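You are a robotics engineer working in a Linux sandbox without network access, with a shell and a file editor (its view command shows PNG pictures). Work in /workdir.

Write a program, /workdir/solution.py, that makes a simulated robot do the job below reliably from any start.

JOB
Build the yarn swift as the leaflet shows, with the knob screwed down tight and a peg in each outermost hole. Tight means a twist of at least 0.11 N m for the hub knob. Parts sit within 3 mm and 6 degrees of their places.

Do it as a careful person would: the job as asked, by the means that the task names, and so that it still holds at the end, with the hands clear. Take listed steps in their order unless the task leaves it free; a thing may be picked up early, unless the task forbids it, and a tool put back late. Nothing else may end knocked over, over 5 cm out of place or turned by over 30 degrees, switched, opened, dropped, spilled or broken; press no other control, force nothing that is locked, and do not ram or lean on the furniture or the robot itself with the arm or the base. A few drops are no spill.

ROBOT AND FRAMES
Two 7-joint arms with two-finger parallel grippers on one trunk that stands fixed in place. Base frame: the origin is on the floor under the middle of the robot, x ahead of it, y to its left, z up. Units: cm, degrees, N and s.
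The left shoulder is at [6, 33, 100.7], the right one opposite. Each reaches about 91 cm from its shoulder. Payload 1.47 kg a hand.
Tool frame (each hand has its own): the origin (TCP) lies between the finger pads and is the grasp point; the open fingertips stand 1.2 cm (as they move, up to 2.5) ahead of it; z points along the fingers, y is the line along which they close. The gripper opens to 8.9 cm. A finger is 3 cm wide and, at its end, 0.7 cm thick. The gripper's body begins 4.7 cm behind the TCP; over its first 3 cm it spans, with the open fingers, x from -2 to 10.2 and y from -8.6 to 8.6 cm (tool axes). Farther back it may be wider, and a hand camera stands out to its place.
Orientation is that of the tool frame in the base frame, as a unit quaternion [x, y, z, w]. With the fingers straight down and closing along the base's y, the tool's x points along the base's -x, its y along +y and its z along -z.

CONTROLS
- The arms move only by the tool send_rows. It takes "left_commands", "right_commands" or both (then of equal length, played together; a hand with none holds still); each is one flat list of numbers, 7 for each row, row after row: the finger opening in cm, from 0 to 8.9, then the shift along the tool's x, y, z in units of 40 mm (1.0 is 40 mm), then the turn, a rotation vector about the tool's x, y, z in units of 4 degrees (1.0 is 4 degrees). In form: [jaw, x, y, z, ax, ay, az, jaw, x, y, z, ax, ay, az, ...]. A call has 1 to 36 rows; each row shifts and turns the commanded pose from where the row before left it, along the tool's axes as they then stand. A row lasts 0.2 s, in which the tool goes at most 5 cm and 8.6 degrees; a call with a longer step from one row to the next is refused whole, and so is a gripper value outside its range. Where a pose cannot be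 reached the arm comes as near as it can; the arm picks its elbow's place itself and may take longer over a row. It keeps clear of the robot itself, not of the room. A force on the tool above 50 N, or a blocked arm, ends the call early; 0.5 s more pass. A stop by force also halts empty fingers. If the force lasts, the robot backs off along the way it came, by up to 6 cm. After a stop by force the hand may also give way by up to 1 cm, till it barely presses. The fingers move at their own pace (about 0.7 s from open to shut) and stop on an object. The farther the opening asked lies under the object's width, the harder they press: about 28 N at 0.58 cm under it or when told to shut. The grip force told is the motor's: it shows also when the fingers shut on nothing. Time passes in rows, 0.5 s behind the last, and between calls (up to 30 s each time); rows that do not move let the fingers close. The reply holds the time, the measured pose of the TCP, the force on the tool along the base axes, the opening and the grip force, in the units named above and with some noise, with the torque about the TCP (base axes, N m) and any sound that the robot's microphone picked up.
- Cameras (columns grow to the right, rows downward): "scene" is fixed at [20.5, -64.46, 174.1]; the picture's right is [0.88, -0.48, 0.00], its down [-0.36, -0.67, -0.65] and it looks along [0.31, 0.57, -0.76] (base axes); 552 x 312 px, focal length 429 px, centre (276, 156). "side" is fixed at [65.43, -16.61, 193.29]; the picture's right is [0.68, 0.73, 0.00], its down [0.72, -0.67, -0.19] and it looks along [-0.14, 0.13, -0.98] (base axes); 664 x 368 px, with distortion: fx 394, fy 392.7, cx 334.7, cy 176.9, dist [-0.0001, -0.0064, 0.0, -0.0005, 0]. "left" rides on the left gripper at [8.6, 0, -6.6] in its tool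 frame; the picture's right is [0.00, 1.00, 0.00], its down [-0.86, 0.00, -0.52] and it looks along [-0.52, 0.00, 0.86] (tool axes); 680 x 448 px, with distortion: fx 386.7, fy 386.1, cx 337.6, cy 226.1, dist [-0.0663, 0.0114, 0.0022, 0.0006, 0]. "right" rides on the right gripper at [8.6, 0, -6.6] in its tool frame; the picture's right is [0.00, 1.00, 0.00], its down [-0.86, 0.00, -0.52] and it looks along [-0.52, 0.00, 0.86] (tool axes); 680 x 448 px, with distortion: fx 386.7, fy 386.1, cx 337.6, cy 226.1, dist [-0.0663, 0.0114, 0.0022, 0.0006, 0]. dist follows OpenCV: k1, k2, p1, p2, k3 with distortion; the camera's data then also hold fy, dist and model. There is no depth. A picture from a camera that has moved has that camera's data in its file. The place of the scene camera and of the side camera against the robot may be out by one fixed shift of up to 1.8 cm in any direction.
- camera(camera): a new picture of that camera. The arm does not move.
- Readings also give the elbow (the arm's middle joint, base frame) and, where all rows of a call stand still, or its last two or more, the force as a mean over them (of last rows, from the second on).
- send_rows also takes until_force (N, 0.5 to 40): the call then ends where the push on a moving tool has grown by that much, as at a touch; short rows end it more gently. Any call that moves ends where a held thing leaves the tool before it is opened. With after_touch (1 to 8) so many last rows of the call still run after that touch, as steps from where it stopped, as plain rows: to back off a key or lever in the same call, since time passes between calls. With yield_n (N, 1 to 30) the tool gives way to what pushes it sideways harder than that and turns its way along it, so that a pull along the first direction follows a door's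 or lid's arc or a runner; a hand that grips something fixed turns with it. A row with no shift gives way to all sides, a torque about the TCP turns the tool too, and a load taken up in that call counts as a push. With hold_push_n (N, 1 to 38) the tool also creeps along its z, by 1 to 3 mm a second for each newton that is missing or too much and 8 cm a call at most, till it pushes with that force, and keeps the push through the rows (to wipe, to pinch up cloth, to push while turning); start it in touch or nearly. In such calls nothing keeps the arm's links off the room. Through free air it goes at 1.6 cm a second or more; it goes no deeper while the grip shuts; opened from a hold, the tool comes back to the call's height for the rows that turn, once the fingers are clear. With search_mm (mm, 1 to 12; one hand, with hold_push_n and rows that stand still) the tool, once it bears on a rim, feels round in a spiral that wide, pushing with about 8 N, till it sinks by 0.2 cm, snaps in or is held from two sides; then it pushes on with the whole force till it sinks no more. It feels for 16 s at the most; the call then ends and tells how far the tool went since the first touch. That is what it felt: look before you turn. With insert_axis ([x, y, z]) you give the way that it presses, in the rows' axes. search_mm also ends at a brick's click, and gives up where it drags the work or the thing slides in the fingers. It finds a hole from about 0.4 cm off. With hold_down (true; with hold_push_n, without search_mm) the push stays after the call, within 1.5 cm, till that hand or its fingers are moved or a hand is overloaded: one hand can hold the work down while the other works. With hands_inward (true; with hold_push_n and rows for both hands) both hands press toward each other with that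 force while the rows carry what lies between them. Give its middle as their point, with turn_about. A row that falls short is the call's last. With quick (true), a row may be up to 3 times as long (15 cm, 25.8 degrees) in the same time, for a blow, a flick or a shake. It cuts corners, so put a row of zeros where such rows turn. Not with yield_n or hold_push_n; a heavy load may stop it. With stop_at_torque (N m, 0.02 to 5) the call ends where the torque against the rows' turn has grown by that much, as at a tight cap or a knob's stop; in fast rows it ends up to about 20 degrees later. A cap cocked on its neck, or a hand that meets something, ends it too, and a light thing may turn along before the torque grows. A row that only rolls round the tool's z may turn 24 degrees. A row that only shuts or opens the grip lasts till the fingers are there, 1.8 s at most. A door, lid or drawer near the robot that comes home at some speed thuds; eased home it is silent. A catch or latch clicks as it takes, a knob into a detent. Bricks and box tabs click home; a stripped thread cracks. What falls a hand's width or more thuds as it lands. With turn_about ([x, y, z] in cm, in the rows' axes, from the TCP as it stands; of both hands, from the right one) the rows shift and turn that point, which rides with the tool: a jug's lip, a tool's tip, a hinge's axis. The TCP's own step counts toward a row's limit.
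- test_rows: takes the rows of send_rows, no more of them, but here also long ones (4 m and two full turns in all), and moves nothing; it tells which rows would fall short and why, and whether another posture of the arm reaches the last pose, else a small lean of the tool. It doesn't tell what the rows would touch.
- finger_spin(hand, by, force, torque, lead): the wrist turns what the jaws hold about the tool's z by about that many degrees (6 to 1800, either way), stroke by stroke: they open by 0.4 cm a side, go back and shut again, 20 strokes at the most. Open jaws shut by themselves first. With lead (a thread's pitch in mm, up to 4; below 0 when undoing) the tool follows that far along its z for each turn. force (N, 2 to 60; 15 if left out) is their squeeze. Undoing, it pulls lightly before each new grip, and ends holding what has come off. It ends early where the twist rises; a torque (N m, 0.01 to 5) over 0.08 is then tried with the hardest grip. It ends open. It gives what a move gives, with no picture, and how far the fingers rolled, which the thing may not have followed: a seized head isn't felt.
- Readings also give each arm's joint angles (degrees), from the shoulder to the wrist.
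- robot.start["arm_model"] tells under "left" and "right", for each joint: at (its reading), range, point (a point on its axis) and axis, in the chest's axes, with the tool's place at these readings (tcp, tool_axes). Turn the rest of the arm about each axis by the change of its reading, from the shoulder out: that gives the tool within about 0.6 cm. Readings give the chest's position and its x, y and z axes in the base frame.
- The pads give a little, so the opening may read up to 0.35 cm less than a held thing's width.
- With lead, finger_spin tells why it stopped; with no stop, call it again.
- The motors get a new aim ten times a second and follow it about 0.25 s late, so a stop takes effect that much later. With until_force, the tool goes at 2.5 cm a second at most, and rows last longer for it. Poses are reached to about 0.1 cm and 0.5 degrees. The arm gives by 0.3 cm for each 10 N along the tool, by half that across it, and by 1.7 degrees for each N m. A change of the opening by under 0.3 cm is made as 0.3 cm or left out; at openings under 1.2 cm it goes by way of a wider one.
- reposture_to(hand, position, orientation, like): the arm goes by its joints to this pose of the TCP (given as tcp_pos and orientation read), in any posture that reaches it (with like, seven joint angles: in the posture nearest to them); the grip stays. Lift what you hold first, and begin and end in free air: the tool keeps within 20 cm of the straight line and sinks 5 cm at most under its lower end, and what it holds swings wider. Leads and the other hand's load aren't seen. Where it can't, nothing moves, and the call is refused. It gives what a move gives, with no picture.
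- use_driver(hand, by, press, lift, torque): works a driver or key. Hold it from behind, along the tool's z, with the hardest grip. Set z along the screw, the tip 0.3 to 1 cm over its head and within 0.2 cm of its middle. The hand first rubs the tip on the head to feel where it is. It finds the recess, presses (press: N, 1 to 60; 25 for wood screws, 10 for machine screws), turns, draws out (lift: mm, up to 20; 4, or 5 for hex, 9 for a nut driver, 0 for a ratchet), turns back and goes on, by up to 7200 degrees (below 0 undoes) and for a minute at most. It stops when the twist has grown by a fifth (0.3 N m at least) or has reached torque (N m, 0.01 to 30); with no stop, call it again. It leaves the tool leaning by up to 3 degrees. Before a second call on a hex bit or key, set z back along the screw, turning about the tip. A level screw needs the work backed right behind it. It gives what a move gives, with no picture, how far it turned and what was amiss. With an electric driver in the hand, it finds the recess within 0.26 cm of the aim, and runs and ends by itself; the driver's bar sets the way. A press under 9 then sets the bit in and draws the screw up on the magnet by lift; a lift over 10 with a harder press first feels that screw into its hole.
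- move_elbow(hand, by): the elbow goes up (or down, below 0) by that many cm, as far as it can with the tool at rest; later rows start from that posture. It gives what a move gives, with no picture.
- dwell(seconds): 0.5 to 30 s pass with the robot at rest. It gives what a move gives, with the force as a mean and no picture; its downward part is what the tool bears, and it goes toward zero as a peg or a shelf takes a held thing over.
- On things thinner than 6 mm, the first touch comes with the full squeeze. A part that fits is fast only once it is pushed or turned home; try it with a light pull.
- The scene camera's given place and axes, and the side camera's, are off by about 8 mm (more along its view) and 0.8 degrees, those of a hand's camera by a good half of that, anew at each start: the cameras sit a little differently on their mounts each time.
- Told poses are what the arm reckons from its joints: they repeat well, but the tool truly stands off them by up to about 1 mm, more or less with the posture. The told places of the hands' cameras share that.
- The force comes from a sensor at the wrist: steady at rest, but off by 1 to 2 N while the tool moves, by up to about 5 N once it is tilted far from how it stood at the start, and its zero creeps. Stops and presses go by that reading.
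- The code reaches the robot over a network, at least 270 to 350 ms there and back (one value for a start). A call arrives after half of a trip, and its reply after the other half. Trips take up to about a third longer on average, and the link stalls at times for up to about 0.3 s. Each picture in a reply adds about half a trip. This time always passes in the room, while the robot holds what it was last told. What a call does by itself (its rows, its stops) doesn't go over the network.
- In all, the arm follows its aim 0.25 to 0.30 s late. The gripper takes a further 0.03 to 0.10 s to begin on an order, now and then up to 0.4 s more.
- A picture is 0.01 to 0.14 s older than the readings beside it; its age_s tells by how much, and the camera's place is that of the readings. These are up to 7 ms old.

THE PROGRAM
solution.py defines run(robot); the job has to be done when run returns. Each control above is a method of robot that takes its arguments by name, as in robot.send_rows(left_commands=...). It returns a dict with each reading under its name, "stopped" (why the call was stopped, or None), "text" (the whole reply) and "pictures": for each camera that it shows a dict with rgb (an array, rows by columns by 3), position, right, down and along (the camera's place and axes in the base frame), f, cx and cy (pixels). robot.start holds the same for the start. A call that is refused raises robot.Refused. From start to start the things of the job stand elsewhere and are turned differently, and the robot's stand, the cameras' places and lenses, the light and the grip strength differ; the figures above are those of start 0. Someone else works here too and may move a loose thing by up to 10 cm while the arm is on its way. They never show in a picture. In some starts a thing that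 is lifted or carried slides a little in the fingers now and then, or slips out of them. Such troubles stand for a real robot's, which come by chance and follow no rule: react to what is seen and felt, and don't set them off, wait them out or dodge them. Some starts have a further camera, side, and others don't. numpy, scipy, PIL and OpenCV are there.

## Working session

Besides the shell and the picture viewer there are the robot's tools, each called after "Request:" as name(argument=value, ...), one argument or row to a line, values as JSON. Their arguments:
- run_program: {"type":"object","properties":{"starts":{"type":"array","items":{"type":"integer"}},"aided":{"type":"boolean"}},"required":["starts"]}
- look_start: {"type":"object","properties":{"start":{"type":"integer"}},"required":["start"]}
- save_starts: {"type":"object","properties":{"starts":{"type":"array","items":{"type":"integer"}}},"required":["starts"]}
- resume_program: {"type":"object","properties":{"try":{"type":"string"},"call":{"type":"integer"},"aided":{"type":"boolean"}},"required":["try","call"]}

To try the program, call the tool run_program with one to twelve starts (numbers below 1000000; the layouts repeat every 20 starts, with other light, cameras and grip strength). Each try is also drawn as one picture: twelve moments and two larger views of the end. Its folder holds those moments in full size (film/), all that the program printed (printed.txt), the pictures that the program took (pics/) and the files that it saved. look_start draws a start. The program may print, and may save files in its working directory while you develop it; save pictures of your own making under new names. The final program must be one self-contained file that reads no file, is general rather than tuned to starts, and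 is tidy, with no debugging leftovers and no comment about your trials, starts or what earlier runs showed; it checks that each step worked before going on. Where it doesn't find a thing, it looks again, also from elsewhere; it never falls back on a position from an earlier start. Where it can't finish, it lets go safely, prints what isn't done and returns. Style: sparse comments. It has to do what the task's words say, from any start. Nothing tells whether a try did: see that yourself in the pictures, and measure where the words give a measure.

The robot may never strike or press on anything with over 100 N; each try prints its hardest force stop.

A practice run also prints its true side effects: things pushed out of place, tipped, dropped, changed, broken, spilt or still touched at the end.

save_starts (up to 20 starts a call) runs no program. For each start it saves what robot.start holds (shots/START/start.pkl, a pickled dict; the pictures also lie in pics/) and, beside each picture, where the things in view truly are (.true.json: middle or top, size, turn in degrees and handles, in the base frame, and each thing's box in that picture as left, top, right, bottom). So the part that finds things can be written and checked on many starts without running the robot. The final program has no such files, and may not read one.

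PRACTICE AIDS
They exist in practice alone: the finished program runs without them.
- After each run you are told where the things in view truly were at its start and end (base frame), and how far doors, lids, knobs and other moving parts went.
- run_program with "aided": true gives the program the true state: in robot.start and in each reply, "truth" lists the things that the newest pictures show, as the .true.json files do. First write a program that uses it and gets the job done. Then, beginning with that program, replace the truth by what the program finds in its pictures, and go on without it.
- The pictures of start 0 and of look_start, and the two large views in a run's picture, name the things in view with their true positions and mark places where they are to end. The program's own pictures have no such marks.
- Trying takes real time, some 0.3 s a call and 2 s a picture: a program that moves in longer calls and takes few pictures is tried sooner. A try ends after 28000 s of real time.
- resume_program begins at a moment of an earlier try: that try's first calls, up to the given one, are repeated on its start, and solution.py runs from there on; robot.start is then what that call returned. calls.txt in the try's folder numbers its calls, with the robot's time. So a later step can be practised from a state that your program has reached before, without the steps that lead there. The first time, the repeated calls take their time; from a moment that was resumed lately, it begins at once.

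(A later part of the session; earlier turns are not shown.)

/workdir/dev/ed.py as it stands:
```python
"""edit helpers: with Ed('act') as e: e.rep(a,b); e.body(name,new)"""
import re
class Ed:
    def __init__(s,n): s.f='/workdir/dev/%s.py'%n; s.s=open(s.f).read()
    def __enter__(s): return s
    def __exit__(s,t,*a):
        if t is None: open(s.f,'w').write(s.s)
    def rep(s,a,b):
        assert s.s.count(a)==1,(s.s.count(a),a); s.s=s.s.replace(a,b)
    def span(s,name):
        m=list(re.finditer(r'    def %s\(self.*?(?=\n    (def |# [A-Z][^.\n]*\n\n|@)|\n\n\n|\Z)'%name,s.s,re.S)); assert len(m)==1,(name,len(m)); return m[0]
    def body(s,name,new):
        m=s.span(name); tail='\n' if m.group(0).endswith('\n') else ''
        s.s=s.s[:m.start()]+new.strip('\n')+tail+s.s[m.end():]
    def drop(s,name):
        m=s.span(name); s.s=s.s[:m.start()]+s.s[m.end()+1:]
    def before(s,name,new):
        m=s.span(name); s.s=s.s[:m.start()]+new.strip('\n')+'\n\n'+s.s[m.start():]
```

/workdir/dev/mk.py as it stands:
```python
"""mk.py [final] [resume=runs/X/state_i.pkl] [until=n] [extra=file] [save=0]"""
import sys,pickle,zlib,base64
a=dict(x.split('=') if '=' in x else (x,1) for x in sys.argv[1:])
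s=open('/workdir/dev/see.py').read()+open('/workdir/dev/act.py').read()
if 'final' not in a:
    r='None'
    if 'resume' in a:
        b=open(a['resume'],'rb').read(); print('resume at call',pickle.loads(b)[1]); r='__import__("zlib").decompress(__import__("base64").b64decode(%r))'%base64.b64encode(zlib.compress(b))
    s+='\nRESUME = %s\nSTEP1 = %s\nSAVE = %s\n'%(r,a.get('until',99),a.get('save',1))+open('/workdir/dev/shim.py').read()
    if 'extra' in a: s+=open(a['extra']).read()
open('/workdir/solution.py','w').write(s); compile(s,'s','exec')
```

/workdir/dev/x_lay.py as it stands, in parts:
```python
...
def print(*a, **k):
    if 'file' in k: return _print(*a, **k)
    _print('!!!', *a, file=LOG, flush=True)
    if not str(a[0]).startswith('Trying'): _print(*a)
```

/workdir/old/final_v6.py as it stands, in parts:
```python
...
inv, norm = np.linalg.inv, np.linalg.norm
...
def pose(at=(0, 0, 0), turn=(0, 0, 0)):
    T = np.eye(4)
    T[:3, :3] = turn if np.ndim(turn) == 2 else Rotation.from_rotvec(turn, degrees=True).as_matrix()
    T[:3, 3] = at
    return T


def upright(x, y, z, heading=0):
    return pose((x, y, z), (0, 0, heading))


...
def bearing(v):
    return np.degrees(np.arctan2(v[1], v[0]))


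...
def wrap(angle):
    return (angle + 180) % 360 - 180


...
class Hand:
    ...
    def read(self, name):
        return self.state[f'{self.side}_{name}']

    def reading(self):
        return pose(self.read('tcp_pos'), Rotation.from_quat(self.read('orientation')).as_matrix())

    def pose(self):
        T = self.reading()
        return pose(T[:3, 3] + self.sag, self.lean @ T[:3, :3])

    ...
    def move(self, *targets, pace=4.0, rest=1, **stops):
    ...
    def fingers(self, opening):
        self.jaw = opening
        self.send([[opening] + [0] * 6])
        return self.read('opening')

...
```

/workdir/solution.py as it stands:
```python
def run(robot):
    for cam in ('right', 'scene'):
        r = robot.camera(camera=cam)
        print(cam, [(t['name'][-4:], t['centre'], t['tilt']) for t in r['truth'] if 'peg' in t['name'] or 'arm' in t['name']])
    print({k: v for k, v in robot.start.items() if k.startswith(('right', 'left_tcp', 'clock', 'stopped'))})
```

```bash
cd /workdir; cat > dev/x_swing.py <<'E'

# probe: repeat a swing from a saved moment
def run(robot):
    np.set_printoptions(precision=2, suppress=True, linewidth=200)
    hand = Hand.__new__(Hand); vars(hand).update(robot=robot, side='right', sign=-1, shoulder=np.array([6, -33, 100.7]), state=robot.start, jaw=4.2, sag=np.zeros(3), lean=np.eye(3), part=None, parked=False)
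    hub = np.array(HUB); T0 = hand.reading()
    def show(tag):
        t = robot.camera(camera='scene')['truth']
        print(tag, hand.read('force'), [(x['centre'], x['yaw'], x['tilt']) for x in t if 'arm' in x['name'] or 'peg' in x['name'] and norm(x['centre'][:2] - hub[:2]) < 25])
    def at(a): return pose(hub) @ upright(0, 0, 0, a) @ pose(-hub) @ T0
    angles = np.linspace(0, TURN, int(abs(TURN) / STEP) + 2)
    for i in range(1, len(angles), CHUNK):
        hand.move(*[at(a) for a in angles[i:i + CHUNK]], rest=0); show(round(angles[i:i + CHUNK][-1]))
E
cat > dev/mks.sh <<'E'
#!/bin/sh
cd /workdir; (cat old/final_v6.py; echo "HUB=(47.9,4.75,0); $1"; cat dev/x_swing.py) > solution.py
E
chmod +x dev/mks.sh; dev/mks.sh "TURN=105; STEP=4; CHUNK=3"
```

```text
(no output)
```

Request:
resume_program(
  try="046_start90",
  call=300,
  aided=true,
)

```text
start 90: the program ran to its end; ended at 786 s after 18 calls; force stops 0; side effects: none; picture: runs/050_start90/film.png
truly, at the start (base frame, cm): swift foot middle [48.1, 8.3, 79.5], turned 137.0 degrees; hub spacer middle [61.5, -0.9, 76.4], turned -156.0 degrees; slip washer middle [47.3, -22.3, 76.3], turned 90.0 degrees; swift arm middle [56.3, 28.2, 76.2], turned -164.0 degrees; swift arm middle [56.7, 43.8, 76.2], turned -180.0 degrees; skein peg middle [56.7, -14.2, 80.1], turned 90.0 degrees; skein peg middle [64.7, -14.1, 80.1], turned 90.0 degrees; skein peg middle [56.8, -22.2, 80.1], turned 90.0 degrees; skein peg middle [64.8, -22.1, 80.1], turned 90.0 degrees; hub knob middle [59.7, -28.4, 76.5], turned -92.0 degrees; swift project board middle [56.5, 10.8, 75.4], turned -90.0 degrees
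truly, at the end (base frame, cm): swift foot middle [47.9, 4.7, 79.5], turned 117.0 degrees; swift arm middle [48.0, 4.7, 81.4], turned -11.0 degrees; swift arm middle [48.0, 4.7, 81.4], turned -100.0 degrees; skein peg middle [50.6, 20.0, 85.5], turned -157.0 degrees; skein peg middle [32.8, 7.8, 85.5], turned -67.0 degrees; skein peg middle [63.2, 1.7, 85.5], turned 125.0 degrees; skein peg middle [64.8, -22.1, 80.1], turned 90.0 degrees; hub knob middle [47.9, 4.7, 83.7], turned -63.0 degrees; swift project board middle [56.5, 10.8, 75.4], turned -90.0 degrees; yarn swift leaflet middle [88.5, 2.5, 87.3], turned -91.0 degrees
12 [0.1, -0.5, 0.6] [([48.0, 4.6, 81.4], -104.0, 0), ([48.0, 4.6, 81.4], 167.0, 180), ([63.1, 1.1, 85.5], 110.0, 0), ([51.9, 19.6, 85.5], -160.0, 0), ([44.1, -10.4, 85.5], 32.0, 0)]
23 [0.0, -0.8, 0.4] [([48.0, 4.6, 81.4], -93.0, 0), ([48.0, 4.6, 81.4], 179.0, 180), ([63.5, 4.2, 85.5], 121.0, 0), ([48.8, 20.1, 85.5], -148.0, 0), ([47.2, -10.8, 85.5], 44.0, 0)]
35 [0.2, -0.6, 0.4] [([48.0, 4.6, 81.4], -81.0, 0), ([48.0, 4.6, 81.4], -169.0, 180), ([63.3, 7.5, 85.5], 133.0, 0), ([45.6, 20.0, 85.5], -136.0, 0), ([50.5, -10.6, 85.5], 56.0, 0)]
47 [0.0, -0.4, 0.6] [([48.0, 4.7, 81.4], -70.0, 0), ([48.0, 4.7, 81.4], -158.0, 180), ([62.5, 10.4, 85.5], 144.0, 0), ([42.7, 19.2, 85.5], -125.0, 0), ([53.3, -9.9, 85.5], 67.0, 0)]
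58 [-0.2, -0.4, 0.5] [([48.0, 4.7, 81.4], -58.0, 0), ([48.0, 4.7, 81.4], -146.0, 180), ([61.0, 13.3, 85.5], 156.0, 0), ([39.8, 17.8, 85.5], -113.0, 0), ([56.3, -8.4, 85.5], 79.0, 0)]
70 [0.1, -0.3, 0.5] [([48.0, 4.7, 81.4], -46.0, 0), ([48.0, 4.7, 81.4], -135.0, 180), ([59.0, 15.7, 85.5], 168.0, 0), ([37.3, 15.9, 85.5], -102.0, 0), ([58.7, -6.5, 85.5], 90.0, 0)]
82 [0.3, -0.5, 0.5] [([48.0, 4.7, 81.4], -34.0, 0), ([48.0, 4.7, 81.4], -123.0, 180), ([56.5, 17.7, 85.5], 179.0, 0), ([35.3, 13.5, 85.5], -90.0, 0), ([60.8, -4.1, 85.5], 102.0, 0)]
93 [-0.1, -0.2, 0.1] [([48.0, 4.7, 81.4], -23.0, 0), ([48.0, 4.7, 81.4], -111.0, 180), ([53.6, 19.2, 85.5], -169.0, 0), ([33.7, 10.7, 85.5], -78.0, 0), ([62.3, -1.3, 85.5], 114.0, 0)]
105 [0.0, -0.7, 0.3] [([48.0, 4.7, 81.4], -11.0, 0), ([48.0, 4.7, 81.4], -100.0, 180), ([50.6, 20.0, 85.5], -157.0, 0), ([32.8, 7.8, 85.5], -67.0, 0), ([63.2, 1.7, 85.5], 125.0, 0)]
```

```bash
cd /workdir; cp old/final_v6.py solution.py
```

```text
(no output)
```

```bash
cd /workdir; dev/mks.sh "TURN=105; STEP=4; CHUNK=99"
```

```text
(no output)
```

Request:
resume_program(
  try="046_start90",
  call=300,
  aided=true,
)

```text
start 90: the program ran to its end; ended at 775 s after 2 calls; force stops 0; side effects: none; picture: runs/051_start90/film.png
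truly, at the start (base frame, cm): swift foot middle [48.1, 8.3, 79.5], turned 137.0 degrees; hub spacer middle [61.5, -0.9, 76.4], turned -156.0 degrees; slip washer middle [47.3, -22.3, 76.3], turned 90.0 degrees; swift arm middle [56.3, 28.2, 76.2], turned -164.0 degrees; swift arm middle [56.7, 43.8, 76.2], turned -180.0 degrees; skein peg middle [56.7, -14.2, 80.1], turned 90.0 degrees; skein peg middle [64.7, -14.1, 80.1], turned 90.0 degrees; skein peg middle [56.8, -22.2, 80.1], turned 90.0 degrees; skein peg middle [64.8, -22.1, 80.1], turned 90.0 degrees; hub knob middle [59.7, -28.4, 76.5], turned -92.0 degrees; swift project board middle [56.5, 10.8, 75.4], turned -90.0 degrees
truly, at the end (base frame, cm): swift foot middle [47.9, 4.7, 79.5], turned 117.0 degrees; swift arm middle [48.0, 4.7, 81.4], turned -11.0 degrees; swift arm middle [48.0, 4.7, 81.4], turned -100.0 degrees; skein peg middle [50.6, 20.0, 85.5], turned -157.0 degrees; skein peg middle [32.8, 7.8, 85.5], turned -67.0 degrees; skein peg middle [63.2, 1.7, 85.5], turned 125.0 degrees; skein peg middle [64.8, -22.1, 80.1], turned 90.0 degrees; hub knob middle [47.9, 4.7, 83.7], turned -63.0 degrees; swift project board middle [56.5, 10.8, 75.4], turned -90.0 degrees; yarn swift leaflet middle [88.5, 2.5, 87.3], turned -91.0 degrees
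105 [0.0, -0.4, 0.4] [([48.0, 4.7, 81.4], -11.0, 0), ([48.0, 4.7, 81.4], -100.0, 180), ([50.6, 20.0, 85.5], -157.0, 0), ([32.8, 7.8, 85.5], -67.0, 0), ([63.2, 1.7, 85.5], 125.0, 0)]
```

```bash
cd /workdir; cp old/final_v6.py solution.py
```

```text
(no output)
```

```bash
cd /workdir; cat > dev/x_swing2.py <<'E'

# probe: many swings from a saved moment
def run(robot):
    hand = Hand.__new__(Hand); vars(hand).update(robot=robot, side='right', sign=-1, shoulder=np.array([6, -33, 100.7]), state=robot.start, jaw=4.2, sag=np.zeros(3), lean=np.eye(3), part=None, parked=False)
    hub = np.array(HUB); T0 = hand.reading()
    def at(a): return pose(hub) @ upright(0, 0, 0, a) @ pose(-hub) @ T0
    for step, n in PLAN:
        for i in range(n):
            angles = np.linspace(0, TURN, int(abs(TURN) / step) + 2)
            for way in (angles[1:], angles[-2::-1]):
                hand.move(*[at(a) for a in way], rest=0)
                if 'thud' in hand.state['text']: print('thud', step, i)
            if i % 3 == 2:
                t = robot.camera(camera='scene')['truth']
                pegs = [(x['centre'], x['tilt']) for x in t if 'peg' in x['name'] and norm(x['centre'][:2] - hub[:2]) < 25]
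                odd = [p for p in pegs if abs(p[0][2] - 85.5) > 0.15 or p[1] > 2]
                if odd or len(pegs) < 2: print(step, i, len(pegs), odd)
                if any(p[0][2] < 80 for p in odd): return
        print('done', step, 2 * n, 'swings', hand.read('joint angles'))
E
(cat old/final_v6.py; echo "HUB=(47.9,4.75,0); TURN=105; PLAN=[(7.5,45),(4,45)]"; cat dev/x_swing2.py) > solution.py
```

```text
(no output)
```

Request:
resume_program(
  try="046_start90",
  call=300,
  aided=true,
)

```text
start 90: the program ran to its end; ended at 840 s after 21 calls; force stops 0; side effects: none; picture: runs/052_start90/film.png
truly, at the start (base frame, cm): swift foot middle [48.1, 8.3, 79.5], turned 137.0 degrees; hub spacer middle [61.5, -0.9, 76.4], turned -156.0 degrees; slip washer middle [47.3, -22.3, 76.3], turned 90.0 degrees; swift arm middle [56.3, 28.2, 76.2], turned -164.0 degrees; swift arm middle [56.7, 43.8, 76.2], turned -180.0 degrees; skein peg middle [56.7, -14.2, 80.1], turned 90.0 degrees; skein peg middle [64.7, -14.1, 80.1], turned 90.0 degrees; skein peg middle [56.8, -22.2, 80.1], turned 90.0 degrees; skein peg middle [64.8, -22.1, 80.1], turned 90.0 degrees; hub knob middle [59.7, -28.4, 76.5], turned -92.0 degrees; swift project board middle [56.5, 10.8, 75.4], turned -90.0 degrees
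truly, at the end (base frame, cm): swift foot middle [48.0, 4.7, 79.5], turned 117.0 degrees; swift arm middle [47.9, 4.7, 81.4], turned -106.0 degrees; swift arm middle [47.9, 4.7, 81.4], turned 162.0 degrees; skein peg middle [62.7, 0.0, 85.5], turned 64.0 degrees; skein peg middle [52.2, 19.7, 85.5], turned -143.0 degrees; skein peg middle [56.5, 7.5, 76.3], turned 137.0 degrees; skein peg middle [64.8, -22.1, 80.1], turned 90.0 degrees; hub knob middle [48.0, 4.7, 83.7], turned -62.0 degrees; swift project board middle [56.5, 10.8, 75.4], turned -90.0 degrees
thud 7.5 7
7.5 8 3 [([56.5, 7.5, 76.3], 89)]
```

```bash
cd /workdir; cp old/final_v6.py solution.py
```

```text
(no output)
```

```bash
cd /workdir
cat > dev/x_swing2.py <<'E'

# probe: many swings from a saved moment
def run(robot):
    hand = Hand.__new__(Hand); vars(hand).update(robot=robot, side='right', sign=-1, shoulder=np.array([6, -33, 100.7]), state=robot.start, jaw=4.2, sag=np.zeros(3), lean=np.eye(3), part=None, parked=False)
    hub = np.array(HUB); T0 = hand.reading()
    def at(a): return pose(hub) @ upright(0, 0, 0, a) @ pose(-hub) @ T0
    def pegs():
        t = robot.camera(camera='scene')['truth']
        return {int(round((bearing(x['centre'] - hub) + 20) / 90)) % 4: (x['centre'], x['tilt'], x['yaw'] - bearing(x['centre'] - hub)) for x in t if 'peg' in x['name'] and norm(x['centre'][:2] - hub[:2]) < 25}
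    last = pegs()
    for step, n, jaw in PLAN:
        drift = []; hand.fingers(jaw)
        for i in range(n):
            angles = np.linspace(0, TURN, int(abs(TURN) / step) + 2)
            for way in (angles[1:], angles[-2::-1]):
                hand.move(*[at(a) for a in way], rest=0)
                if 'thud' in hand.state['text']: print('thud', step, i, drift); return
            if i % 2 == 1:
                now = pegs()
                drift.append('/'.join(str(int(abs(wrap(now[k][2] - last[k][2])))) for k in sorted(now) if k in last)); last = now
                odd = [p for p in now.values() if abs(p[0][2] - 85.5) > 0.15 or p[1] > 2]
                if odd: print(step, i, odd)
                if any(p[0][2] < 80 for p in odd): print(drift); return
        print('done', step, jaw, 2 * n, 'swings', ' '.join(drift))
E
(cat old/final_v6.py; echo "HUB=(47.9,4.75,0); TURN=105; PLAN=[(2,24,4.2),(4,40,4.2)]"; cat dev/x_swing2.py) > solution.py
```

```text
(no output)
```

Request:
resume_program(
  try="046_start90",
  call=300,
  aided=true,
)

```text
start 90: the program ran to its end; ended at 1436 s after 123 calls; force stops 0; side effects: none; picture: runs/053_start90/film.png
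truly, at the start (base frame, cm): swift foot middle [48.1, 8.3, 79.5], turned 137.0 degrees; hub spacer middle [61.5, -0.9, 76.4], turned -156.0 degrees; slip washer middle [47.3, -22.3, 76.3], turned 90.0 degrees; swift arm middle [56.3, 28.2, 76.2], turned -164.0 degrees; swift arm middle [56.7, 43.8, 76.2], turned -180.0 degrees; skein peg middle [56.7, -14.2, 80.1], turned 90.0 degrees; skein peg middle [64.7, -14.1, 80.1], turned 90.0 degrees; skein peg middle [56.8, -22.2, 80.1], turned 90.0 degrees; skein peg middle [64.8, -22.1, 80.1], turned 90.0 degrees; hub knob middle [59.7, -28.4, 76.5], turned -92.0 degrees; swift project board middle [56.5, 10.8, 75.4], turned -90.0 degrees
truly, at the end (base frame, cm): swift foot middle [47.9, 4.7, 79.5], turned 117.0 degrees; swift arm middle [48.0, 4.7, 81.4], turned -106.0 degrees; swift arm middle [48.0, 4.7, 81.4], turned 163.0 degrees; skein peg middle [62.8, 0.2, 85.5], turned 95.0 degrees; skein peg middle [20.0, 2.2, 5.6], turned -93.0 degrees; skein peg middle [43.8, -10.2, 85.5], turned 41.0 degrees; skein peg middle [64.8, -22.1, 80.1], turned 90.0 degrees; hub knob middle [47.9, 4.7, 83.7], turned -63.0 degrees; swift project board middle [56.5, 10.8, 75.4], turned -90.0 degrees
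done 2 4.2 48 swings 0/0/0 0/0/0 0/0/0 0/0/0 0/0/0 0/0/0 0/0/0 0/0/0 0/0/0 0/0/0 0/0/1 1/0/0
4 3 [([50.8, 18.4, 86.3], 25, np.float64(95.99438919754608))]
thud 4 4 ['1/28/0', '4/1/6']
```

```bash
cd /workdir; cp old/final_v6.py solution.py
```

```text
(no output)
```

```bash
cd /workdir
cp dev/act.py old/act_v6.py; cp dev/see.py old/see_v6.py
python - <<'E'
import sys; sys.path.insert(0,'dev')
from ed import Ed
with Ed('act') as e:
    e.rep('''        """Turns the cross, with the open fingers astride an arm that has no peg yet."""
''','''        """Turns the cross with the open fingers astride an arm that has no peg, slowly, so that no peg rattles out."""
''')
    e.rep("int(abs(turn) / 4) + 2)","int(abs(turn) / SWING_STEP) + 2)")
    e.rep("HIGH = 32\n","SWING_STEP = 1.5\nHIGH = 32\n")
E
(cat old/final_v6.py; echo "HUB=(47.9,4.75,0); TURN=105; PLAN=[(1.5,12,4.2),(2.5,10,4.2),(3,10,4.2)]"; cat dev/x_swing2.py) > solution.py
```

```text
(no output)
```

Request:
resume_program(
  try="046_start90",
  call=300,
  aided=true,
)

```text
start 90: the program ran to its end; ended at 1534 s after 128 calls; force stops 0; side effects: none; picture: runs/054_start90/film.png
truly, at the start (base frame, cm): swift foot middle [48.1, 8.3, 79.5], turned 137.0 degrees; hub spacer middle [61.5, -0.9, 76.4], turned -156.0 degrees; slip washer middle [47.3, -22.3, 76.3], turned 90.0 degrees; swift arm middle [56.3, 28.2, 76.2], turned -164.0 degrees; swift arm middle [56.7, 43.8, 76.2], turned -180.0 degrees; skein peg middle [56.7, -14.2, 80.1], turned 90.0 degrees; skein peg middle [64.7, -14.1, 80.1], turned 90.0 degrees; skein peg middle [56.8, -22.2, 80.1], turned 90.0 degrees; skein peg middle [64.8, -22.1, 80.1], turned 90.0 degrees; hub knob middle [59.7, -28.4,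 76.5], turned -92.0 degrees; swift project board middle [56.5, 10.8, 75.4], turned -90.0 degrees
truly, at the end (base frame, cm): swift foot middle [48.0, 4.7, 79.5], turned 117.0 degrees; swift arm middle [48.0, 4.7, 81.4], turned -106.0 degrees; swift arm middle [48.0, 4.7, 81.4], turned 163.0 degrees; skein peg middle [62.9, 0.1, 85.5], turned 106.0 degrees; skein peg middle [52.2, 19.7, 85.5], turned -167.0 degrees; skein peg middle [43.8, -10.2, 85.5], turned 45.0 degrees; skein peg middle [64.8, -22.1, 80.1], turned 90.0 degrees; hub knob middle [48.0, 4.7, 83.7], turned -63.0 degrees; swift project board middle [56.5, 10.8, 75.4], turned -90.0 degrees
done 1.5 4.2 24 swings 0/1/2 0/0/0 0/0/8 0/1/0 0/0/0 0/0/0
done 2.5 4.2 20 swings 0/0/0 0/0/0 0/0/0 0/1/0 0/0/1
done 3 4.2 20 swings 0/0/0 0/0/0 0/0/0 0/0/0 0/0/0
```

```bash
cd /workdir; cp old/final_v6.py solution.py
```

```text
(no output)
```

```bash
cd /workdir; sed -i 's/^SWING_STEP = 1.5$/SWING_STEP = 2/' dev/act.py; python dev/mk.py final; cp solution.py old/final_v7.py; diff old/final_v6.py old/final_v7.py
```

```text
554a555
> SWING_STEP = 2
1255c1256
<         """Turns the cross, with the open fingers astride an arm that has no peg yet."""
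---
>         """Turns the cross with the open fingers astride an arm that has no peg, slowly, so that no peg rattles out."""
1257c1258
<             angles = self.cross + 90 * k + np.linspace(0, turn, int(abs(turn) / 4) + 2)
---
>             angles = self.cross + 90 * k + np.linspace(0, turn, int(abs(turn) / SWING_STEP) + 2)
```

Request:
run_program(
  starts=[100,101,102,103,122,124,125,126,127,130,133,135],
)

```text
start 100: the program ran to its end; ended at 853 s after 331 calls; force stops 0; side effects: none; picture: runs/055_start100/film.png
truly, at the start (base frame, cm): swift foot middle [57.8, 19.4, 79.5], turned -76.0 degrees; hub spacer middle [63.2, -34.9, 76.4], turned -149.0 degrees; slip washer middle [47.0, -27.0, 76.3], turned 90.0 degrees; swift arm middle [57.0, 31.0, 76.2], turned -180.0 degrees; swift arm middle [57.0, 39.0, 76.2], turned -180.0 degrees; skein peg middle [56.5, -19.0, 80.1], turned 90.0 degrees; skein peg middle [64.5, -19.0, 80.1], turned 90.0 degrees; skein peg middle [56.5, -27.0, 80.1], turned 90.0 degrees; skein peg middle [64.5, -27.0, 80.1], turned 90.0 degrees; hub knob middle [42.0, -19.0, 76.5], turned 88.0 degrees; swift project board middle [56.5, 6.0, 75.4], turned -90.0 degrees
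truly, at the end (base frame, cm): swift foot middle [48.1, 2.6, 79.5], turned -96.0 degrees; hub spacer middle [48.1, 2.6, 79.0], turned -110.0 degrees; slip washer middle [48.0, 2.6, 80.3], turned 49.0 degrees; swift arm middle [48.1, 2.6, 81.4], turned 14.0 degrees; swift arm middle [48.1, 2.6, 81.4], turned 103.0 degrees; skein peg middle [33.0, -1.0, 85.5], turned -11.0 degrees; skein peg middle [63.2, 6.3, 85.5], turned 22.0 degrees; skein peg middle [51.7, -12.5, 85.5], turned 64.0 degrees; skein peg middle [44.6, 17.7, 85.5], turned 70.0 degrees; hub knob middle [48.1, 2.6, 83.7], turned 117.0 degrees
The yarn swift is built.

start 101: the program ran to its end; ended at 755 s after 305 calls; force stops 0; side effects: none; picture: runs/055_start101/film.png
truly, at the start (base frame, cm): swift foot middle [40.1, 9.8, 79.5], turned -134.0 degrees; hub spacer middle [43.8, -20.9, 76.4], turned 132.0 degrees; slip washer middle [35.9, -13.0, 76.3], turned 90.0 degrees; swift arm middle [43.7, 42.0, 76.2], turned -1.0 degrees; swift arm middle [45.8, 53.0, 76.2], turned -180.0 degrees; skein peg middle [45.3, -5.0, 80.1], turned 90.0 degrees; skein peg middle [53.3, -5.0, 80.1], turned 90.0 degrees; skein peg middle [45.4, -13.0, 80.1], turned 90.0 degrees; skein peg middle [53.4, -13.0, 80.1], turned 90.0 degrees; hub knob middle [49.4, 30.9, 76.5], turned -163.0 degrees; swift project board middle [45.3, 20.0, 75.4], turned -90.0 degrees
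truly, at the end (base frame, cm): swift foot middle [36.8, 15.1, 79.5], turned -143.0 degrees; hub spacer middle [36.8, 15.1, 79.0], turned 159.0 degrees; slip washer middle [36.8, 15.1, 80.3], turned 137.0 degrees; swift arm middle [36.9, 15.1, 81.4], turned -19.0 degrees; swift arm middle [36.9, 15.1, 81.4], turned -108.0 degrees; skein peg middle [51.6, 10.2, 85.5], turned 81.0 degrees; skein peg middle [41.6, 29.9, 85.5], turned 137.0 degrees; skein peg middle [22.2, 20.1, 85.5], turned -99.0 degrees; skein peg middle [32.1, 0.4, 85.5], turned 28.0 degrees; hub knob middle [36.8, 15.1, 83.7], turned 163.0 degrees
The yarn swift is built.

start 102: the program ran to its end; ended at 849 s after 346 calls; force stops 0; side effects: none; picture: runs/055_start102/film.png
truly, at the start (base frame, cm): swift foot middle [34.2, 3.3, 79.5], turned -32.0 degrees; hub spacer middle [54.2, 2.7, 76.4], turned -136.0 degrees; slip washer middle [35.8, -30.3, 76.3], turned 90.0 degrees; swift arm middle [46.2, 17.8, 76.2], turned 175.0 degrees; swift arm middle [45.4, 35.8, 76.2], turned -180.0 degrees; skein peg middle [45.2, -22.2, 80.1], turned 90.0 degrees; skein peg middle [53.2, -22.1, 80.1], turned 90.0 degrees; skein peg middle [45.3, -30.2, 80.1], turned 90.0 degrees; skein peg middle [53.3, -30.1, 80.1], turned 90.0 degrees; hub knob middle [36.2, -15.6, 76.5], turned -53.0 degrees; swift project board middle [45.1, 2.8, 75.4], turned -90.0 degrees; yarn swift leaflet middle [81.0, -2.5, 87.3], turned -88.0 degrees
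truly, at the end (base frame, cm): swift foot middle [38.1, 4.1, 79.5], turned -39.0 degrees; hub spacer middle [38.0, 4.1, 79.0], turned -127.0 degrees; slip washer middle [38.0, 4.1, 80.3], turned 70.0 degrees; swift arm middle [38.1, 4.1, 81.4], turned 113.0 degrees; swift arm middle [38.1, 4.1, 81.4], turned 24.0 degrees; skein peg middle [44.2, -10.2, 85.5], turned 89.0 degrees; skein peg middle [52.3, 10.5, 85.5], turned 0.0 degrees; skein peg middle [24.0, -2.3, 85.5], turned 39.0 degrees; skein peg middle [32.1, 18.3, 85.5], turned 145.0 degrees; hub knob middle [38.1, 4.1, 83.7], turned -26.0 degrees
Trying to put in peg 3: the arms are not seen where the hub was
The yarn swift is built.

start 103: the program ran to its end; ended at 813 s after 337 calls; force stops 0; side effects: none; picture: runs/055_start103/film.png
truly, at the start (base frame, cm): swift foot middle [47.7, 14.0, 79.5], turned 9.0 degrees; hub spacer middle [28.3, 19.2, 76.4], turned 84.0 degrees; slip washer middle [31.9, -20.4, 76.3], turned 91.0 degrees; swift arm middle [41.2, 37.8, 76.2], turned -179.0 degrees; swift arm middle [41.1, 45.8, 76.2], turned -179.0 degrees; skein peg middle [41.3, -12.2, 80.1], turned 91.0 degrees; skein peg middle [49.3, -12.1, 80.1], turned 91.0 degrees; skein peg middle [41.4, -20.2, 80.1], turned 91.0 degrees; skein peg middle [49.4, -20.1, 80.1], turned 91.0 degrees; hub knob middle [23.3, -4.3, 76.5], turned 74.0 degrees; swift project board middle [41.0, 12.8, 75.4], turned -89.0 degrees; yarn swift leaflet middle [74.8, 5.8, 87.3], turned -92.0 degrees
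truly, at the end (base frame, cm): swift foot middle [39.2, 10.4, 79.5], turned -4.0 degrees; hub spacer middle [39.2, 10.5, 79.0], turned 65.0 degrees; slip washer middle [39.2, 10.4, 80.3], turned 141.0 degrees; swift arm middle [39.2, 10.5, 81.4], turned 138.0 degrees; swift arm middle [39.2, 10.5, 81.4], turned 49.0 degrees; skein peg middle [29.2, -1.3, 85.5], turned -4.0 degrees; skein peg middle [50.8, 0.2, 85.5], turned 104.0 degrees; skein peg middle [49.3, 22.3, 85.5], turned 135.0 degrees; skein peg middle [27.7, 20.8, 85.5], turned 129.0 degrees; hub knob middle [39.2, 10.4, 83.7], turned 99.0 degrees
Trying to put on the arm with the notch up: the fingers did not close on the arm with the notch up
The yarn swift is built.

start 122: the program ran to its end; ended at 743 s after 300 calls; force stops 0; side effects: none; picture: runs/055_start122/film.png
truly, at the start (base frame, cm): swift foot middle [34.2, 3.3, 79.5], turned -32.0 degrees; hub spacer middle [54.2, 2.7, 76.4], turned -136.0 degrees; slip washer middle [35.8, -30.3, 76.3], turned 90.0 degrees; swift arm middle [46.2, 17.8, 76.2], turned 175.0 degrees; swift arm middle [45.4, 35.8, 76.2], turned -180.0 degrees; skein peg middle [45.2, -22.2, 80.1], turned 90.0 degrees; skein peg middle [53.2, -22.1, 80.1], turned 90.0 degrees; skein peg middle [45.3, -30.2, 80.1], turned 90.0 degrees; skein peg middle [53.3, -30.1, 80.1], turned 90.0 degrees; hub knob middle [36.2, -15.6, 76.5], turned -53.0 degrees; swift project board middle [45.1, 2.8, 75.4], turned -90.0 degrees
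truly, at the end (base frame, cm): swift foot middle [38.3, 3.6, 79.5], turned -51.0 degrees; hub spacer middle [38.3, 3.6, 79.0], turned -140.0 degrees; slip washer middle [38.3, 3.6, 80.3], turned 61.0 degrees; swift arm middle [38.4, 3.6, 81.4], turned 164.0 degrees; swift arm middle [38.4, 3.6, 81.4], turned 76.0 degrees; skein peg middle [53.3, -0.6, 85.5], turned 125.0 degrees; skein peg middle [42.3, 18.7, 85.5], turned -114.0 degrees; skein peg middle [23.5, 7.8, 85.5], turned -165.0 degrees; skein peg middle [34.6, -11.4, 85.5], turned 41.0 degrees; hub knob middle [38.3, 3.6, 83.7], turned -22.0 degrees
The yarn swift is built.

start 124: the program ran to its end; ended at 789 s after 312 calls; force stops 0; side effects: none; picture: runs/055_start124/film.png
truly, at the start (base frame, cm): swift foot middle [45.0, 20.5, 79.5], turned -20.0 degrees; hub spacer middle [66.6, 5.5, 76.4], turned -97.0 degrees; slip washer middle [41.6, -20.0, 76.3], turned 90.0 degrees; swift arm middle [51.1, 38.1, 76.2], turned -180.0 degrees; swift arm middle [51.1, 46.1, 76.2], turned -180.0 degrees; skein peg middle [51.0, -11.9, 80.1], turned 90.0 degrees; skein peg middle [59.0, -11.8, 80.1], turned 90.0 degrees; skein peg middle [51.1, -19.9, 80.1], turned 90.0 degrees; skein peg middle [59.1, -19.8, 80.1], turned 90.0 degrees; hub knob middle [65.2, -11.1, 76.5], turned 142.0 degrees; swift project board middle [50.8, 13.1, 75.4], turned -90.0 degrees
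truly, at the end (base frame, cm): swift foot middle [43.0, 8.1, 79.5], turned -37.0 degrees; hub spacer middle [43.0, 8.1, 79.0], turned -79.0 degrees; slip washer middle [43.0, 8.1, 80.3], turned 47.0 degrees; swift arm middle [43.1, 8.1, 81.4], turned 156.0 degrees; swift arm middle [43.1, 8.1, 81.4], turned 67.0 degrees; skein peg middle [57.2, 1.7, 85.5], turned 127.0 degrees; skein peg middle [28.9, 14.6, 85.5], turned 164.0 degrees; skein peg middle [49.2, 22.4, 85.5], turned -153.0 degrees; skein peg middle [36.9, -6.1, 85.5], turned 33.0 degrees; hub knob middle [43.0, 8.1, 83.7], turned 177.0 degrees
The yarn swift is built.

start 125: the program ran to its end; ended at 738 s after 292 calls; force stops 0; side effects: none; picture: runs/055_start125/film.png
truly, at the start (base frame, cm): swift foot middle [29.6, 10.3, 79.5], turned 95.0 degrees; hub spacer middle [31.4, -7.9, 76.4], turned -174.0 degrees; slip washer middle [31.9, -30.4, 76.3], turned 90.0 degrees; swift arm middle [38.7, 26.2, 76.2], turned 13.0 degrees; swift arm middle [41.7, 35.6, 76.2], turned -180.0 degrees; skein peg middle [41.3, -22.4, 80.1], turned 90.0 degrees; skein peg middle [49.3, -22.4, 80.1], turned 90.0 degrees; skein peg middle [41.4, -30.4, 80.1], turned 90.0 degrees; skein peg middle [49.4, -30.4, 80.1], turned 90.0 degrees; hub knob middle [46.6, -37.0, 76.5], turned -55.0 degrees; swift project board middle [41.3, 2.6, 75.4], turned -90.0 degrees; yarn swift leaflet middle [76.2, -5.3, 87.3], turned -82.0 degrees
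truly, at the end (base frame, cm): swift foot middle [34.1, 9.3, 79.5], turned 80.0 degrees; hub spacer middle [34.1, 9.3, 79.0], turned -150.0 degrees; slip washer middle [34.1, 9.3, 80.3], turned 123.0 degrees; swift arm middle [34.1, 9.3, 81.4], turned -70.0 degrees; swift arm middle [34.1, 9.3, 81.4], turned 21.0 degrees; skein peg middle [39.3, -5.3, 85.5], turned 71.0 degrees; skein peg middle [19.7, 3.8, 85.5], turned -14.0 degrees; skein peg middle [48.6, 14.8, 85.5], turned -6.0 degrees; skein peg middle [28.9, 23.9, 85.5], turned 149.0 degrees; hub knob middle [34.1, 9.3, 83.7], turned -18.0 degrees
The yarn swift is built.

start 126: the program ran to its end; ended at 735 s after 301 calls; force stops 0; side effects: none; picture: runs/055_start126/film.png
truly, at the start (base frame, cm): swift foot middle [52.4, -4.9, 79.5], turned -87.0 degrees; hub spacer middle [50.5, -37.4, 76.4], turned -102.0 degrees; slip washer middle [41.6, -32.3, 76.3], turned 90.0 degrees; swift arm middle [51.7, 25.7, 76.2], turned 180.0 degrees; swift arm middle [51.7, 33.7, 76.2], turned 180.0 degrees; skein peg middle [51.1, -24.3, 80.1], turned 90.0 degrees; skein peg middle [59.1, -24.3, 80.1], turned 90.0 degrees; skein peg middle [51.1, -32.3, 80.1], turned 90.0 degrees; skein peg middle [59.1, -32.3, 80.1], turned 90.0 degrees; hub knob middle [38.8, 9.5, 76.5], turned -130.0 degrees; swift project board middle [51.1, 0.7, 75.4], turned -90.0 degrees; yarn swift leaflet middle [84.6, 8.5, 87.3], turned -83.0 degrees
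truly, at the end (base frame, cm): swift foot middle [46.4, -2.4, 79.5], turned -88.0 degrees; hub spacer middle [46.4, -2.4, 79.0], turned -64.0 degrees; slip washer middle [46.4, -2.4, 80.3], turned 162.0 degrees; swift arm middle [46.4, -2.4, 81.4], turned 116.0 degrees; swift arm middle [46.4, -2.4, 81.4], turned 27.0 degrees; skein peg middle [53.1, -16.4, 85.5], turned 71.0 degrees; skein peg middle [32.6, -9.4, 85.5], turned -14.0 degrees; skein peg middle [60.3, 4.6, 85.5], turned -9.0 degrees; skein peg middle [39.8, 11.6, 85.5], turned 90.0 degrees; hub knob middle [46.4, -2.4, 83.7], turned -150.0 degrees
The yarn swift is built.

start 127: the program ran to its end; ended at 873 s after 360 calls; force stops 0; side effects: none; picture: runs/055_start127/film.png
truly, at the start (base frame, cm): swift foot middle [58.0, -0.6, 79.5], turned -9.0 degrees; hub spacer middle [38.1, 20.5, 76.4], turned 167.0 degrees; slip washer middle [41.7, -19.5, 76.3], turned 91.0 degrees; swift arm middle [49.2, 30.4, 76.2], turned -14.0 degrees; swift arm middle [50.8, 46.6, 76.2], turned -179.0 degrees; skein peg middle [51.1, -11.4, 80.1], turned 91.0 degrees; skein peg middle [59.1, -11.3, 80.1], turned 91.0 degrees; skein peg middle [51.2, -19.4, 80.1], turned 91.0 degrees; skein peg middle [59.2, -19.3, 80.1], turned 91.0 degrees; hub knob middle [54.2, -23.8, 76.5], turned 149.0 degrees; swift project board middle [50.8, 13.6, 75.4], turned -89.0 degrees
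truly, at the end (base frame, cm): swift foot middle [42.2, 7.7, 79.5], turned -11.0 degrees; slip washer middle [42.1, 7.7, 80.3], turned 60.0 degrees; swift arm middle [42.2, 7.7, 81.4], turned 77.0 degrees; swift arm middle [42.2, 7.7, 81.4], turned -14.0 degrees; skein peg middle [45.6, 22.9, 85.5], turned -160.0 degrees; skein peg middle [27.1, 11.4, 85.5], turned -128.0 degrees; skein peg middle [57.3, 4.1, 85.5], turned 111.0 degrees; skein peg middle [38.8, -7.4, 85.5], turned 33.0 degrees; hub knob middle [42.2, 7.7, 83.7], turned -172.0 degrees
Trying to put in peg 3: the arms are not seen where the hub was
The yarn swift is built.

start 130: the program ran to its end; ended at 795 s after 309 calls; force stops 0; side effects: none; picture: runs/055_start130/film.png
truly, at the start (base frame, cm): swift foot middle [48.1, 8.3, 79.5], turned 137.0 degrees; hub spacer middle [61.5, -0.9, 76.4], turned -156.0 degrees; slip washer middle [47.3, -22.3, 76.3], turned 90.0 degrees; swift arm middle [56.3, 28.2, 76.2], turned -164.0 degrees; swift arm middle [56.7, 43.8, 76.2], turned -180.0 degrees; skein peg middle [56.7, -14.2, 80.1], turned 90.0 degrees; skein peg middle [64.7, -14.1, 80.1], turned 90.0 degrees; skein peg middle [56.8, -22.2, 80.1], turned 90.0 degrees; skein peg middle [64.8, -22.1, 80.1], turned 90.0 degrees; hub knob middle [59.7, -28.4, 76.5], turned -92.0 degrees; swift project board middle [56.5, 10.8, 75.4], turned -90.0 degrees
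truly, at the end (base frame, cm): swift foot middle [48.1, 8.4, 79.5], turned 132.0 degrees; hub spacer middle [48.1, 8.3, 79.0], turned -145.0 degrees; slip washer middle [48.1, 8.3, 80.3], turned 35.0 degrees; swift arm middle [48.0, 8.3, 81.4], turned -34.0 degrees; swift arm middle [48.0, 8.4, 81.4], turned -123.0 degrees; skein peg middle [56.4, 21.4, 85.5], turned -180.0 degrees; skein peg middle [35.2, 17.1, 85.5], turned -79.0 degrees; skein peg middle [39.6, -4.7, 85.5], turned 18.0 degrees; skein peg middle [60.8, -0.4, 85.5], turned 111.0 degrees; hub knob middle [48.1, 8.4, 83.7], turned -55.0 degrees
The yarn swift is built.

start 133: the program ran to its end; ended at 900 s after 366 calls; force stops 0; side effects: none; picture: runs/055_start133/film.png
truly, at the start (base frame, cm): swift foot middle [43.9, -3.1, 79.5], turned 61.0 degrees; hub spacer middle [65.4, -18.1, 76.4], turned 25.0 degrees; slip washer middle [42.0, -32.8, 76.3], turned 90.0 degrees; swift arm middle [49.3, 18.7, 76.2], turned 173.0 degrees; swift arm middle [51.6, 33.2, 76.2], turned -180.0 degrees; skein peg middle [51.5, -24.8, 80.1], turned 90.0 degrees; skein peg middle [59.5, -24.7, 80.1], turned 90.0 degrees; skein peg middle [51.5, -32.8, 80.1], turned 90.0 degrees; skein peg middle [59.5, -32.7, 80.1], turned 90.0 degrees; hub knob middle [36.4, 9.0, 76.5], turned 163.0 degrees; swift project board middle [51.3, 0.2, 75.4], turned -90.0 degrees
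truly, at the end (base frame, cm): swift foot middle [43.9, -3.2, 79.5], turned 57.0 degrees; hub spacer middle [43.9, -3.1, 79.0], turned 39.0 degrees; slip washer middle [43.9, -3.1, 80.3], turned 39.0 degrees; swift arm middle [44.0, -3.2, 81.4], turned 114.0 degrees; swift arm middle [44.0, -3.2, 81.4], turned 26.0 degrees; skein peg middle [50.4, -17.3, 85.5], turned 70.0 degrees; skein peg middle [58.0, 3.5, 85.5], turned -15.0 degrees; skein peg middle [30.0, -9.9, 85.5], turned -4.0 degrees; skein peg middle [37.6, 10.9, 85.5], turned 89.0 degrees; hub knob middle [43.9, -3.2, 83.7], turned 141.0 degrees
Trying to stand the foot: there is no room to build where the foot stands now
The yarn swift is built.

start 135: the program ran to its end; ended at 975 s after 416 calls; force stops 0; side effects: none; picture: runs/055_start135/film.png
truly, at the start (base frame, cm): swift foot middle [55.0, 6.5, 79.5], turned 114.0 degrees; hub spacer middle [63.5, -11.9, 76.4], turned -178.0 degrees; slip washer middle [47.0, -27.0, 76.3], turned 90.0 degrees; swift arm middle [53.4, 29.7, 76.2], turned 171.0 degrees; swift arm middle [57.0, 39.0, 76.2], turned -180.0 degrees; skein peg middle [56.5, -19.0, 80.1], turned 90.0 degrees; skein peg middle [64.5, -19.0, 80.1], turned 90.0 degrees; skein peg middle [56.5, -27.0, 80.1], turned 90.0 degrees; skein peg middle [64.5, -27.0, 80.1], turned 90.0 degrees; hub knob middle [52.2, -9.8, 76.5], turned 117.0 degrees; swift project board middle [56.5, 6.0, 75.4], turned -90.0 degrees
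truly, at the end (base frame, cm): swift foot middle [48.0, 3.3, 79.5], turned 110.0 degrees; hub spacer middle [48.1, 3.3, 79.0], turned -173.0 degrees; slip washer middle [48.0, 3.3, 80.3], turned 87.0 degrees; swift arm middle [48.0, 3.3, 81.4], turned -105.0 degrees; swift arm middle [48.0, 3.3, 81.4], turned 164.0 degrees; skein peg middle [52.1, 18.2, 85.5], turned -140.0 degrees; skein peg middle [62.9, -1.0, 85.5], turned 117.0 degrees; skein peg middle [33.1, 7.6, 85.5], turned -164.0 degrees; skein peg middle [44.0, -11.7, 85.5], turned 30.0 degrees; hub knob middle [48.0, 3.3, 83.7], turned 137.0 degrees
Trying to put on the spacer: the spacer slid in the fingers
Trying to put on the arm with the notch up: the arm with the notch up is not seen in the fingers
The yarn swift is built.
```

```bash
cd /workdir; cmp solution.py old/final_v7.py && echo "solution = v7"
python - <<'E'
import numpy as np
R={100:((48.1,2.6),(48.1,2.6),14,103,[(33.0,-1.0),(63.2,6.3),(51.7,-12.5),(44.6,17.7)]),
101:((36.8,15.1),(36.9,15.1),-19,-108,[(51.6,10.2),(41.6,29.9),(22.2,20.1),(32.1,0.4)]),
102:((38.1,4.1),(38.1,4.1),113,24,[(44.2,-10.2),(52.3,10.5),(24.0,-2.3),(32.1,18.3)]),
103:((39.2,10.4),(39.2,10.5),138,49,[(29.2,-1.3),(50.8,0.2),(49.3,22.3),(27.7,20.8)]),
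122:((38.3,3.6),(38.4,3.6),164,76,[(53.3,-0.6),(42.3,18.7),(23.5,7.8),(34.6,-11.4)]),
124:((43.0,8.1),(43.1,8.1),156,67,[(57.2,1.7),(28.9,14.6),(49.2,22.4),(36.9,-6.1)]),
125:((34.1,9.3),(34.1,9.3),-70,21,[(39.3,-5.3),(19.7,3.8),(48.6,14.8),(28.9,23.9)]),
126:((46.4,-2.4),(46.4,-2.4),116,27,[(53.1,-16.4),(32.6,-9.4),(60.3,4.6),(39.8,11.6)]),
127:((42.2,7.7),(42.2,7.7),77,-14,[(45.6,22.9),(27.1,11.4),(57.3,4.1),(38.8,-7.4)]),
130:((48.1,8.4),(48.0,8.35),-34,-123,[(56.4,21.4),(35.2,17.1),(39.6,-4.7),(60.8,-0.4)]),
133:((43.9,-3.2),(44.0,-3.2),114,26,[(50.4,-17.3),(58.0,3.5),(30.0,-9.9),(37.6,10.9)]),
135:((48.0,3.3),(48.0,3.3),-105,164,[(52.1,18.2),(62.9,-1.0),(33.1,7.6),(44.0,-11.7)])}
for s,(f,c,a,b,P) in R.items():
    H=np.array([np.add(c,15.5*np.array([np.cos(t),np.sin(t)])) for t in np.radians([a,a+180,b,b+180])])
    d=np.linalg.norm(np.array(P)[:,None]-H,axis=2)
    print(s,'off post %.2f'%np.linalg.norm(np.subtract(f,c)),'cross',(a-b)%180,'worst peg %.2f'%d.min(1).max(),len(set(d.argmin(1))))
E
for s in 102 127; do echo $s; awk '$1>225{printf "%s:%s ", $1, substr($4,1,4)}' runs/055_start$s/calls.txt; echo; done; echo 135; awk '$1>45 && $1<200{printf "%s:%s ", $1, substr($4,1,4)}' runs/055_start135/calls.txt
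```

```text
solution = v7
100 off post 0.00 cross 91 worst peg 0.16 4
101 off post 0.10 cross 89 worst peg 0.15 4
102 off post 0.00 cross 89 worst peg 0.11 4
103 off post 0.10 cross 89 worst peg 0.20 4
122 off post 0.10 cross 88 worst peg 0.16 4
124 off post 0.10 cross 89 worst peg 0.20 4
125 off post 0.00 cross 89 worst peg 0.11 4
126 off post 0.00 cross 89 worst peg 0.21 4
127 off post 0.00 cross 91 worst peg 0.16 4
130 off post 0.11 cross 89 worst peg 0.10 4
133 off post 0.10 cross 88 worst peg 0.12 4
135 off post 0.00 cross 91 worst peg 0.11 4
102
226:send 227:send 228:came 229:send 230:came 231:send 232:came 233:send 234:came 235:send 236:came 237:send 238:send 239:send 240:came 241:send 242:repo 243:send 244:send 245:send 246:send 247:send 248:send 249:came 250:send 251:repo 252:send 253:send 254:came 255:send 256:came 257:send 258:send 259:send 260:send 261:came 262:send 263:came 264:send 265:came 266:came 267:send 268:came 269:send 270:came 271:send 272:send 273:send 274:repo 275:send 276:send 277:came 278:send 279:came 280:send 281:repo 282:send 283:send 284:came 285:send 286:came 287:send 288:repo 289:send 290:send 291:came 292:send 293:came 294:send 295:came 296:send 297:came 298:send 299:send 300:send 301:send 302:came 303:send 304:came 305:send 306:came 307:send 308:came 309:send 310:send 311:send 312:came 313:send 314:send 315:send 316:send 317:send 318:came 319:send 320:came 321:send 322:came 323:send 324:send 325:send 326:send 327:came 328:send 329:came 330:send 331:came 332:send 333:came 334:send 335:came 336:send 337:came 338:send 339:send 340:send 341:came 342:send 343:send 344:send 345:repo 346:send 
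127
226:came 227:send 228:send 229:send 230:send 231:came 232:send 233:came 234:send 235:came 236:send 237:came 238:send 239:came 240:send 241:send 242:send 243:came 244:send 245:repo 246:send 247:send 248:send 249:send 250:send 251:send 252:came 253:send 254:came 255:send 256:came 257:send 258:send 259:send 260:send 261:came 262:send 263:came 264:send 265:came 266:came 267:send 268:came 269:send 270:came 271:send 272:came 273:send 274:came 275:send 276:came 277:send 278:send 279:send 280:repo 281:send 282:send 283:came 284:send 285:came 286:send 287:repo 288:send 289:send 290:came 291:send 292:came 293:send 294:repo 295:send 296:send 297:came 298:send 299:came 300:send 301:send 302:send 303:send 304:send 305:came 306:send 307:came 308:send 309:came 310:send 311:send 312:send 313:send 314:came 315:send 316:came 317:send 318:came 319:send 320:came 321:send 322:came 323:send 324:send 325:send 326:repo 327:send 328:send 329:came 330:send 331:send 332:send 333:send 334:send 335:send 336:came 337:send 338:came 339:send 340:came 341:send 342:send 343:send 344:send 345:came 346:send 347:came 348:send 349:came 350:send 351:came 352:send 353:send 354:send 355:came 356:send 357:send 358:send 359:repo 360:send 
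135
46:came 47:send 48:came 49:send 50:came 51:send 52:came 53:send 54:came 55:send 56:came 57:send 58:send 59:send 60:send 61:repo 62:send 63:send 64:came 65:send 66:came 67:send 68:came 69:send 70:came 71:send 72:came 73:send 74:came 75:send 76:came 77:send 78:send 79:send 80:send 81:repo 82:send 83:send 84:came 85:send 86:came 87:send 88:send 89:send 90:send 91:came 92:send 93:came 94:send 95:came 96:send 97:came 98:send 99:send 100:send 101:came 102:send 103:send 104:send 105:send 106:send 107:repo 108:send 109:send 110:came 111:send 112:came 113:send 114:send 115:send 116:send 117:repo 118:send 119:send 120:came 121:send 122:came 123:send 124:repo 125:send 126:send 127:came 128:send 129:came 130:send 131:came 132:send 133:came 134:send 135:send 136:send 137:send 138:came 139:send 140:came 141:send 142:came 143:send 144:send 145:send 146:send 147:send 148:came 149:send 150:send 151:send 152:send 153:came 154:send 155:came 156:send 157:send 158:send 159:send 160:came 161:send 162:came 163:send 164:came 165:send 166:send 167:send 168:send 169:send 170:came 171:send 172:repo 173:send 174:send 175:came 176:send 177:came 178:send 179:send 180:send 181:send 182:came 183:send 184:came 185:send 186:send 187:send 188:send 189:send 190:repo 191:send 192:send 193:came 194:send 195:came 196:send 197:came 198:send 199:came 
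```

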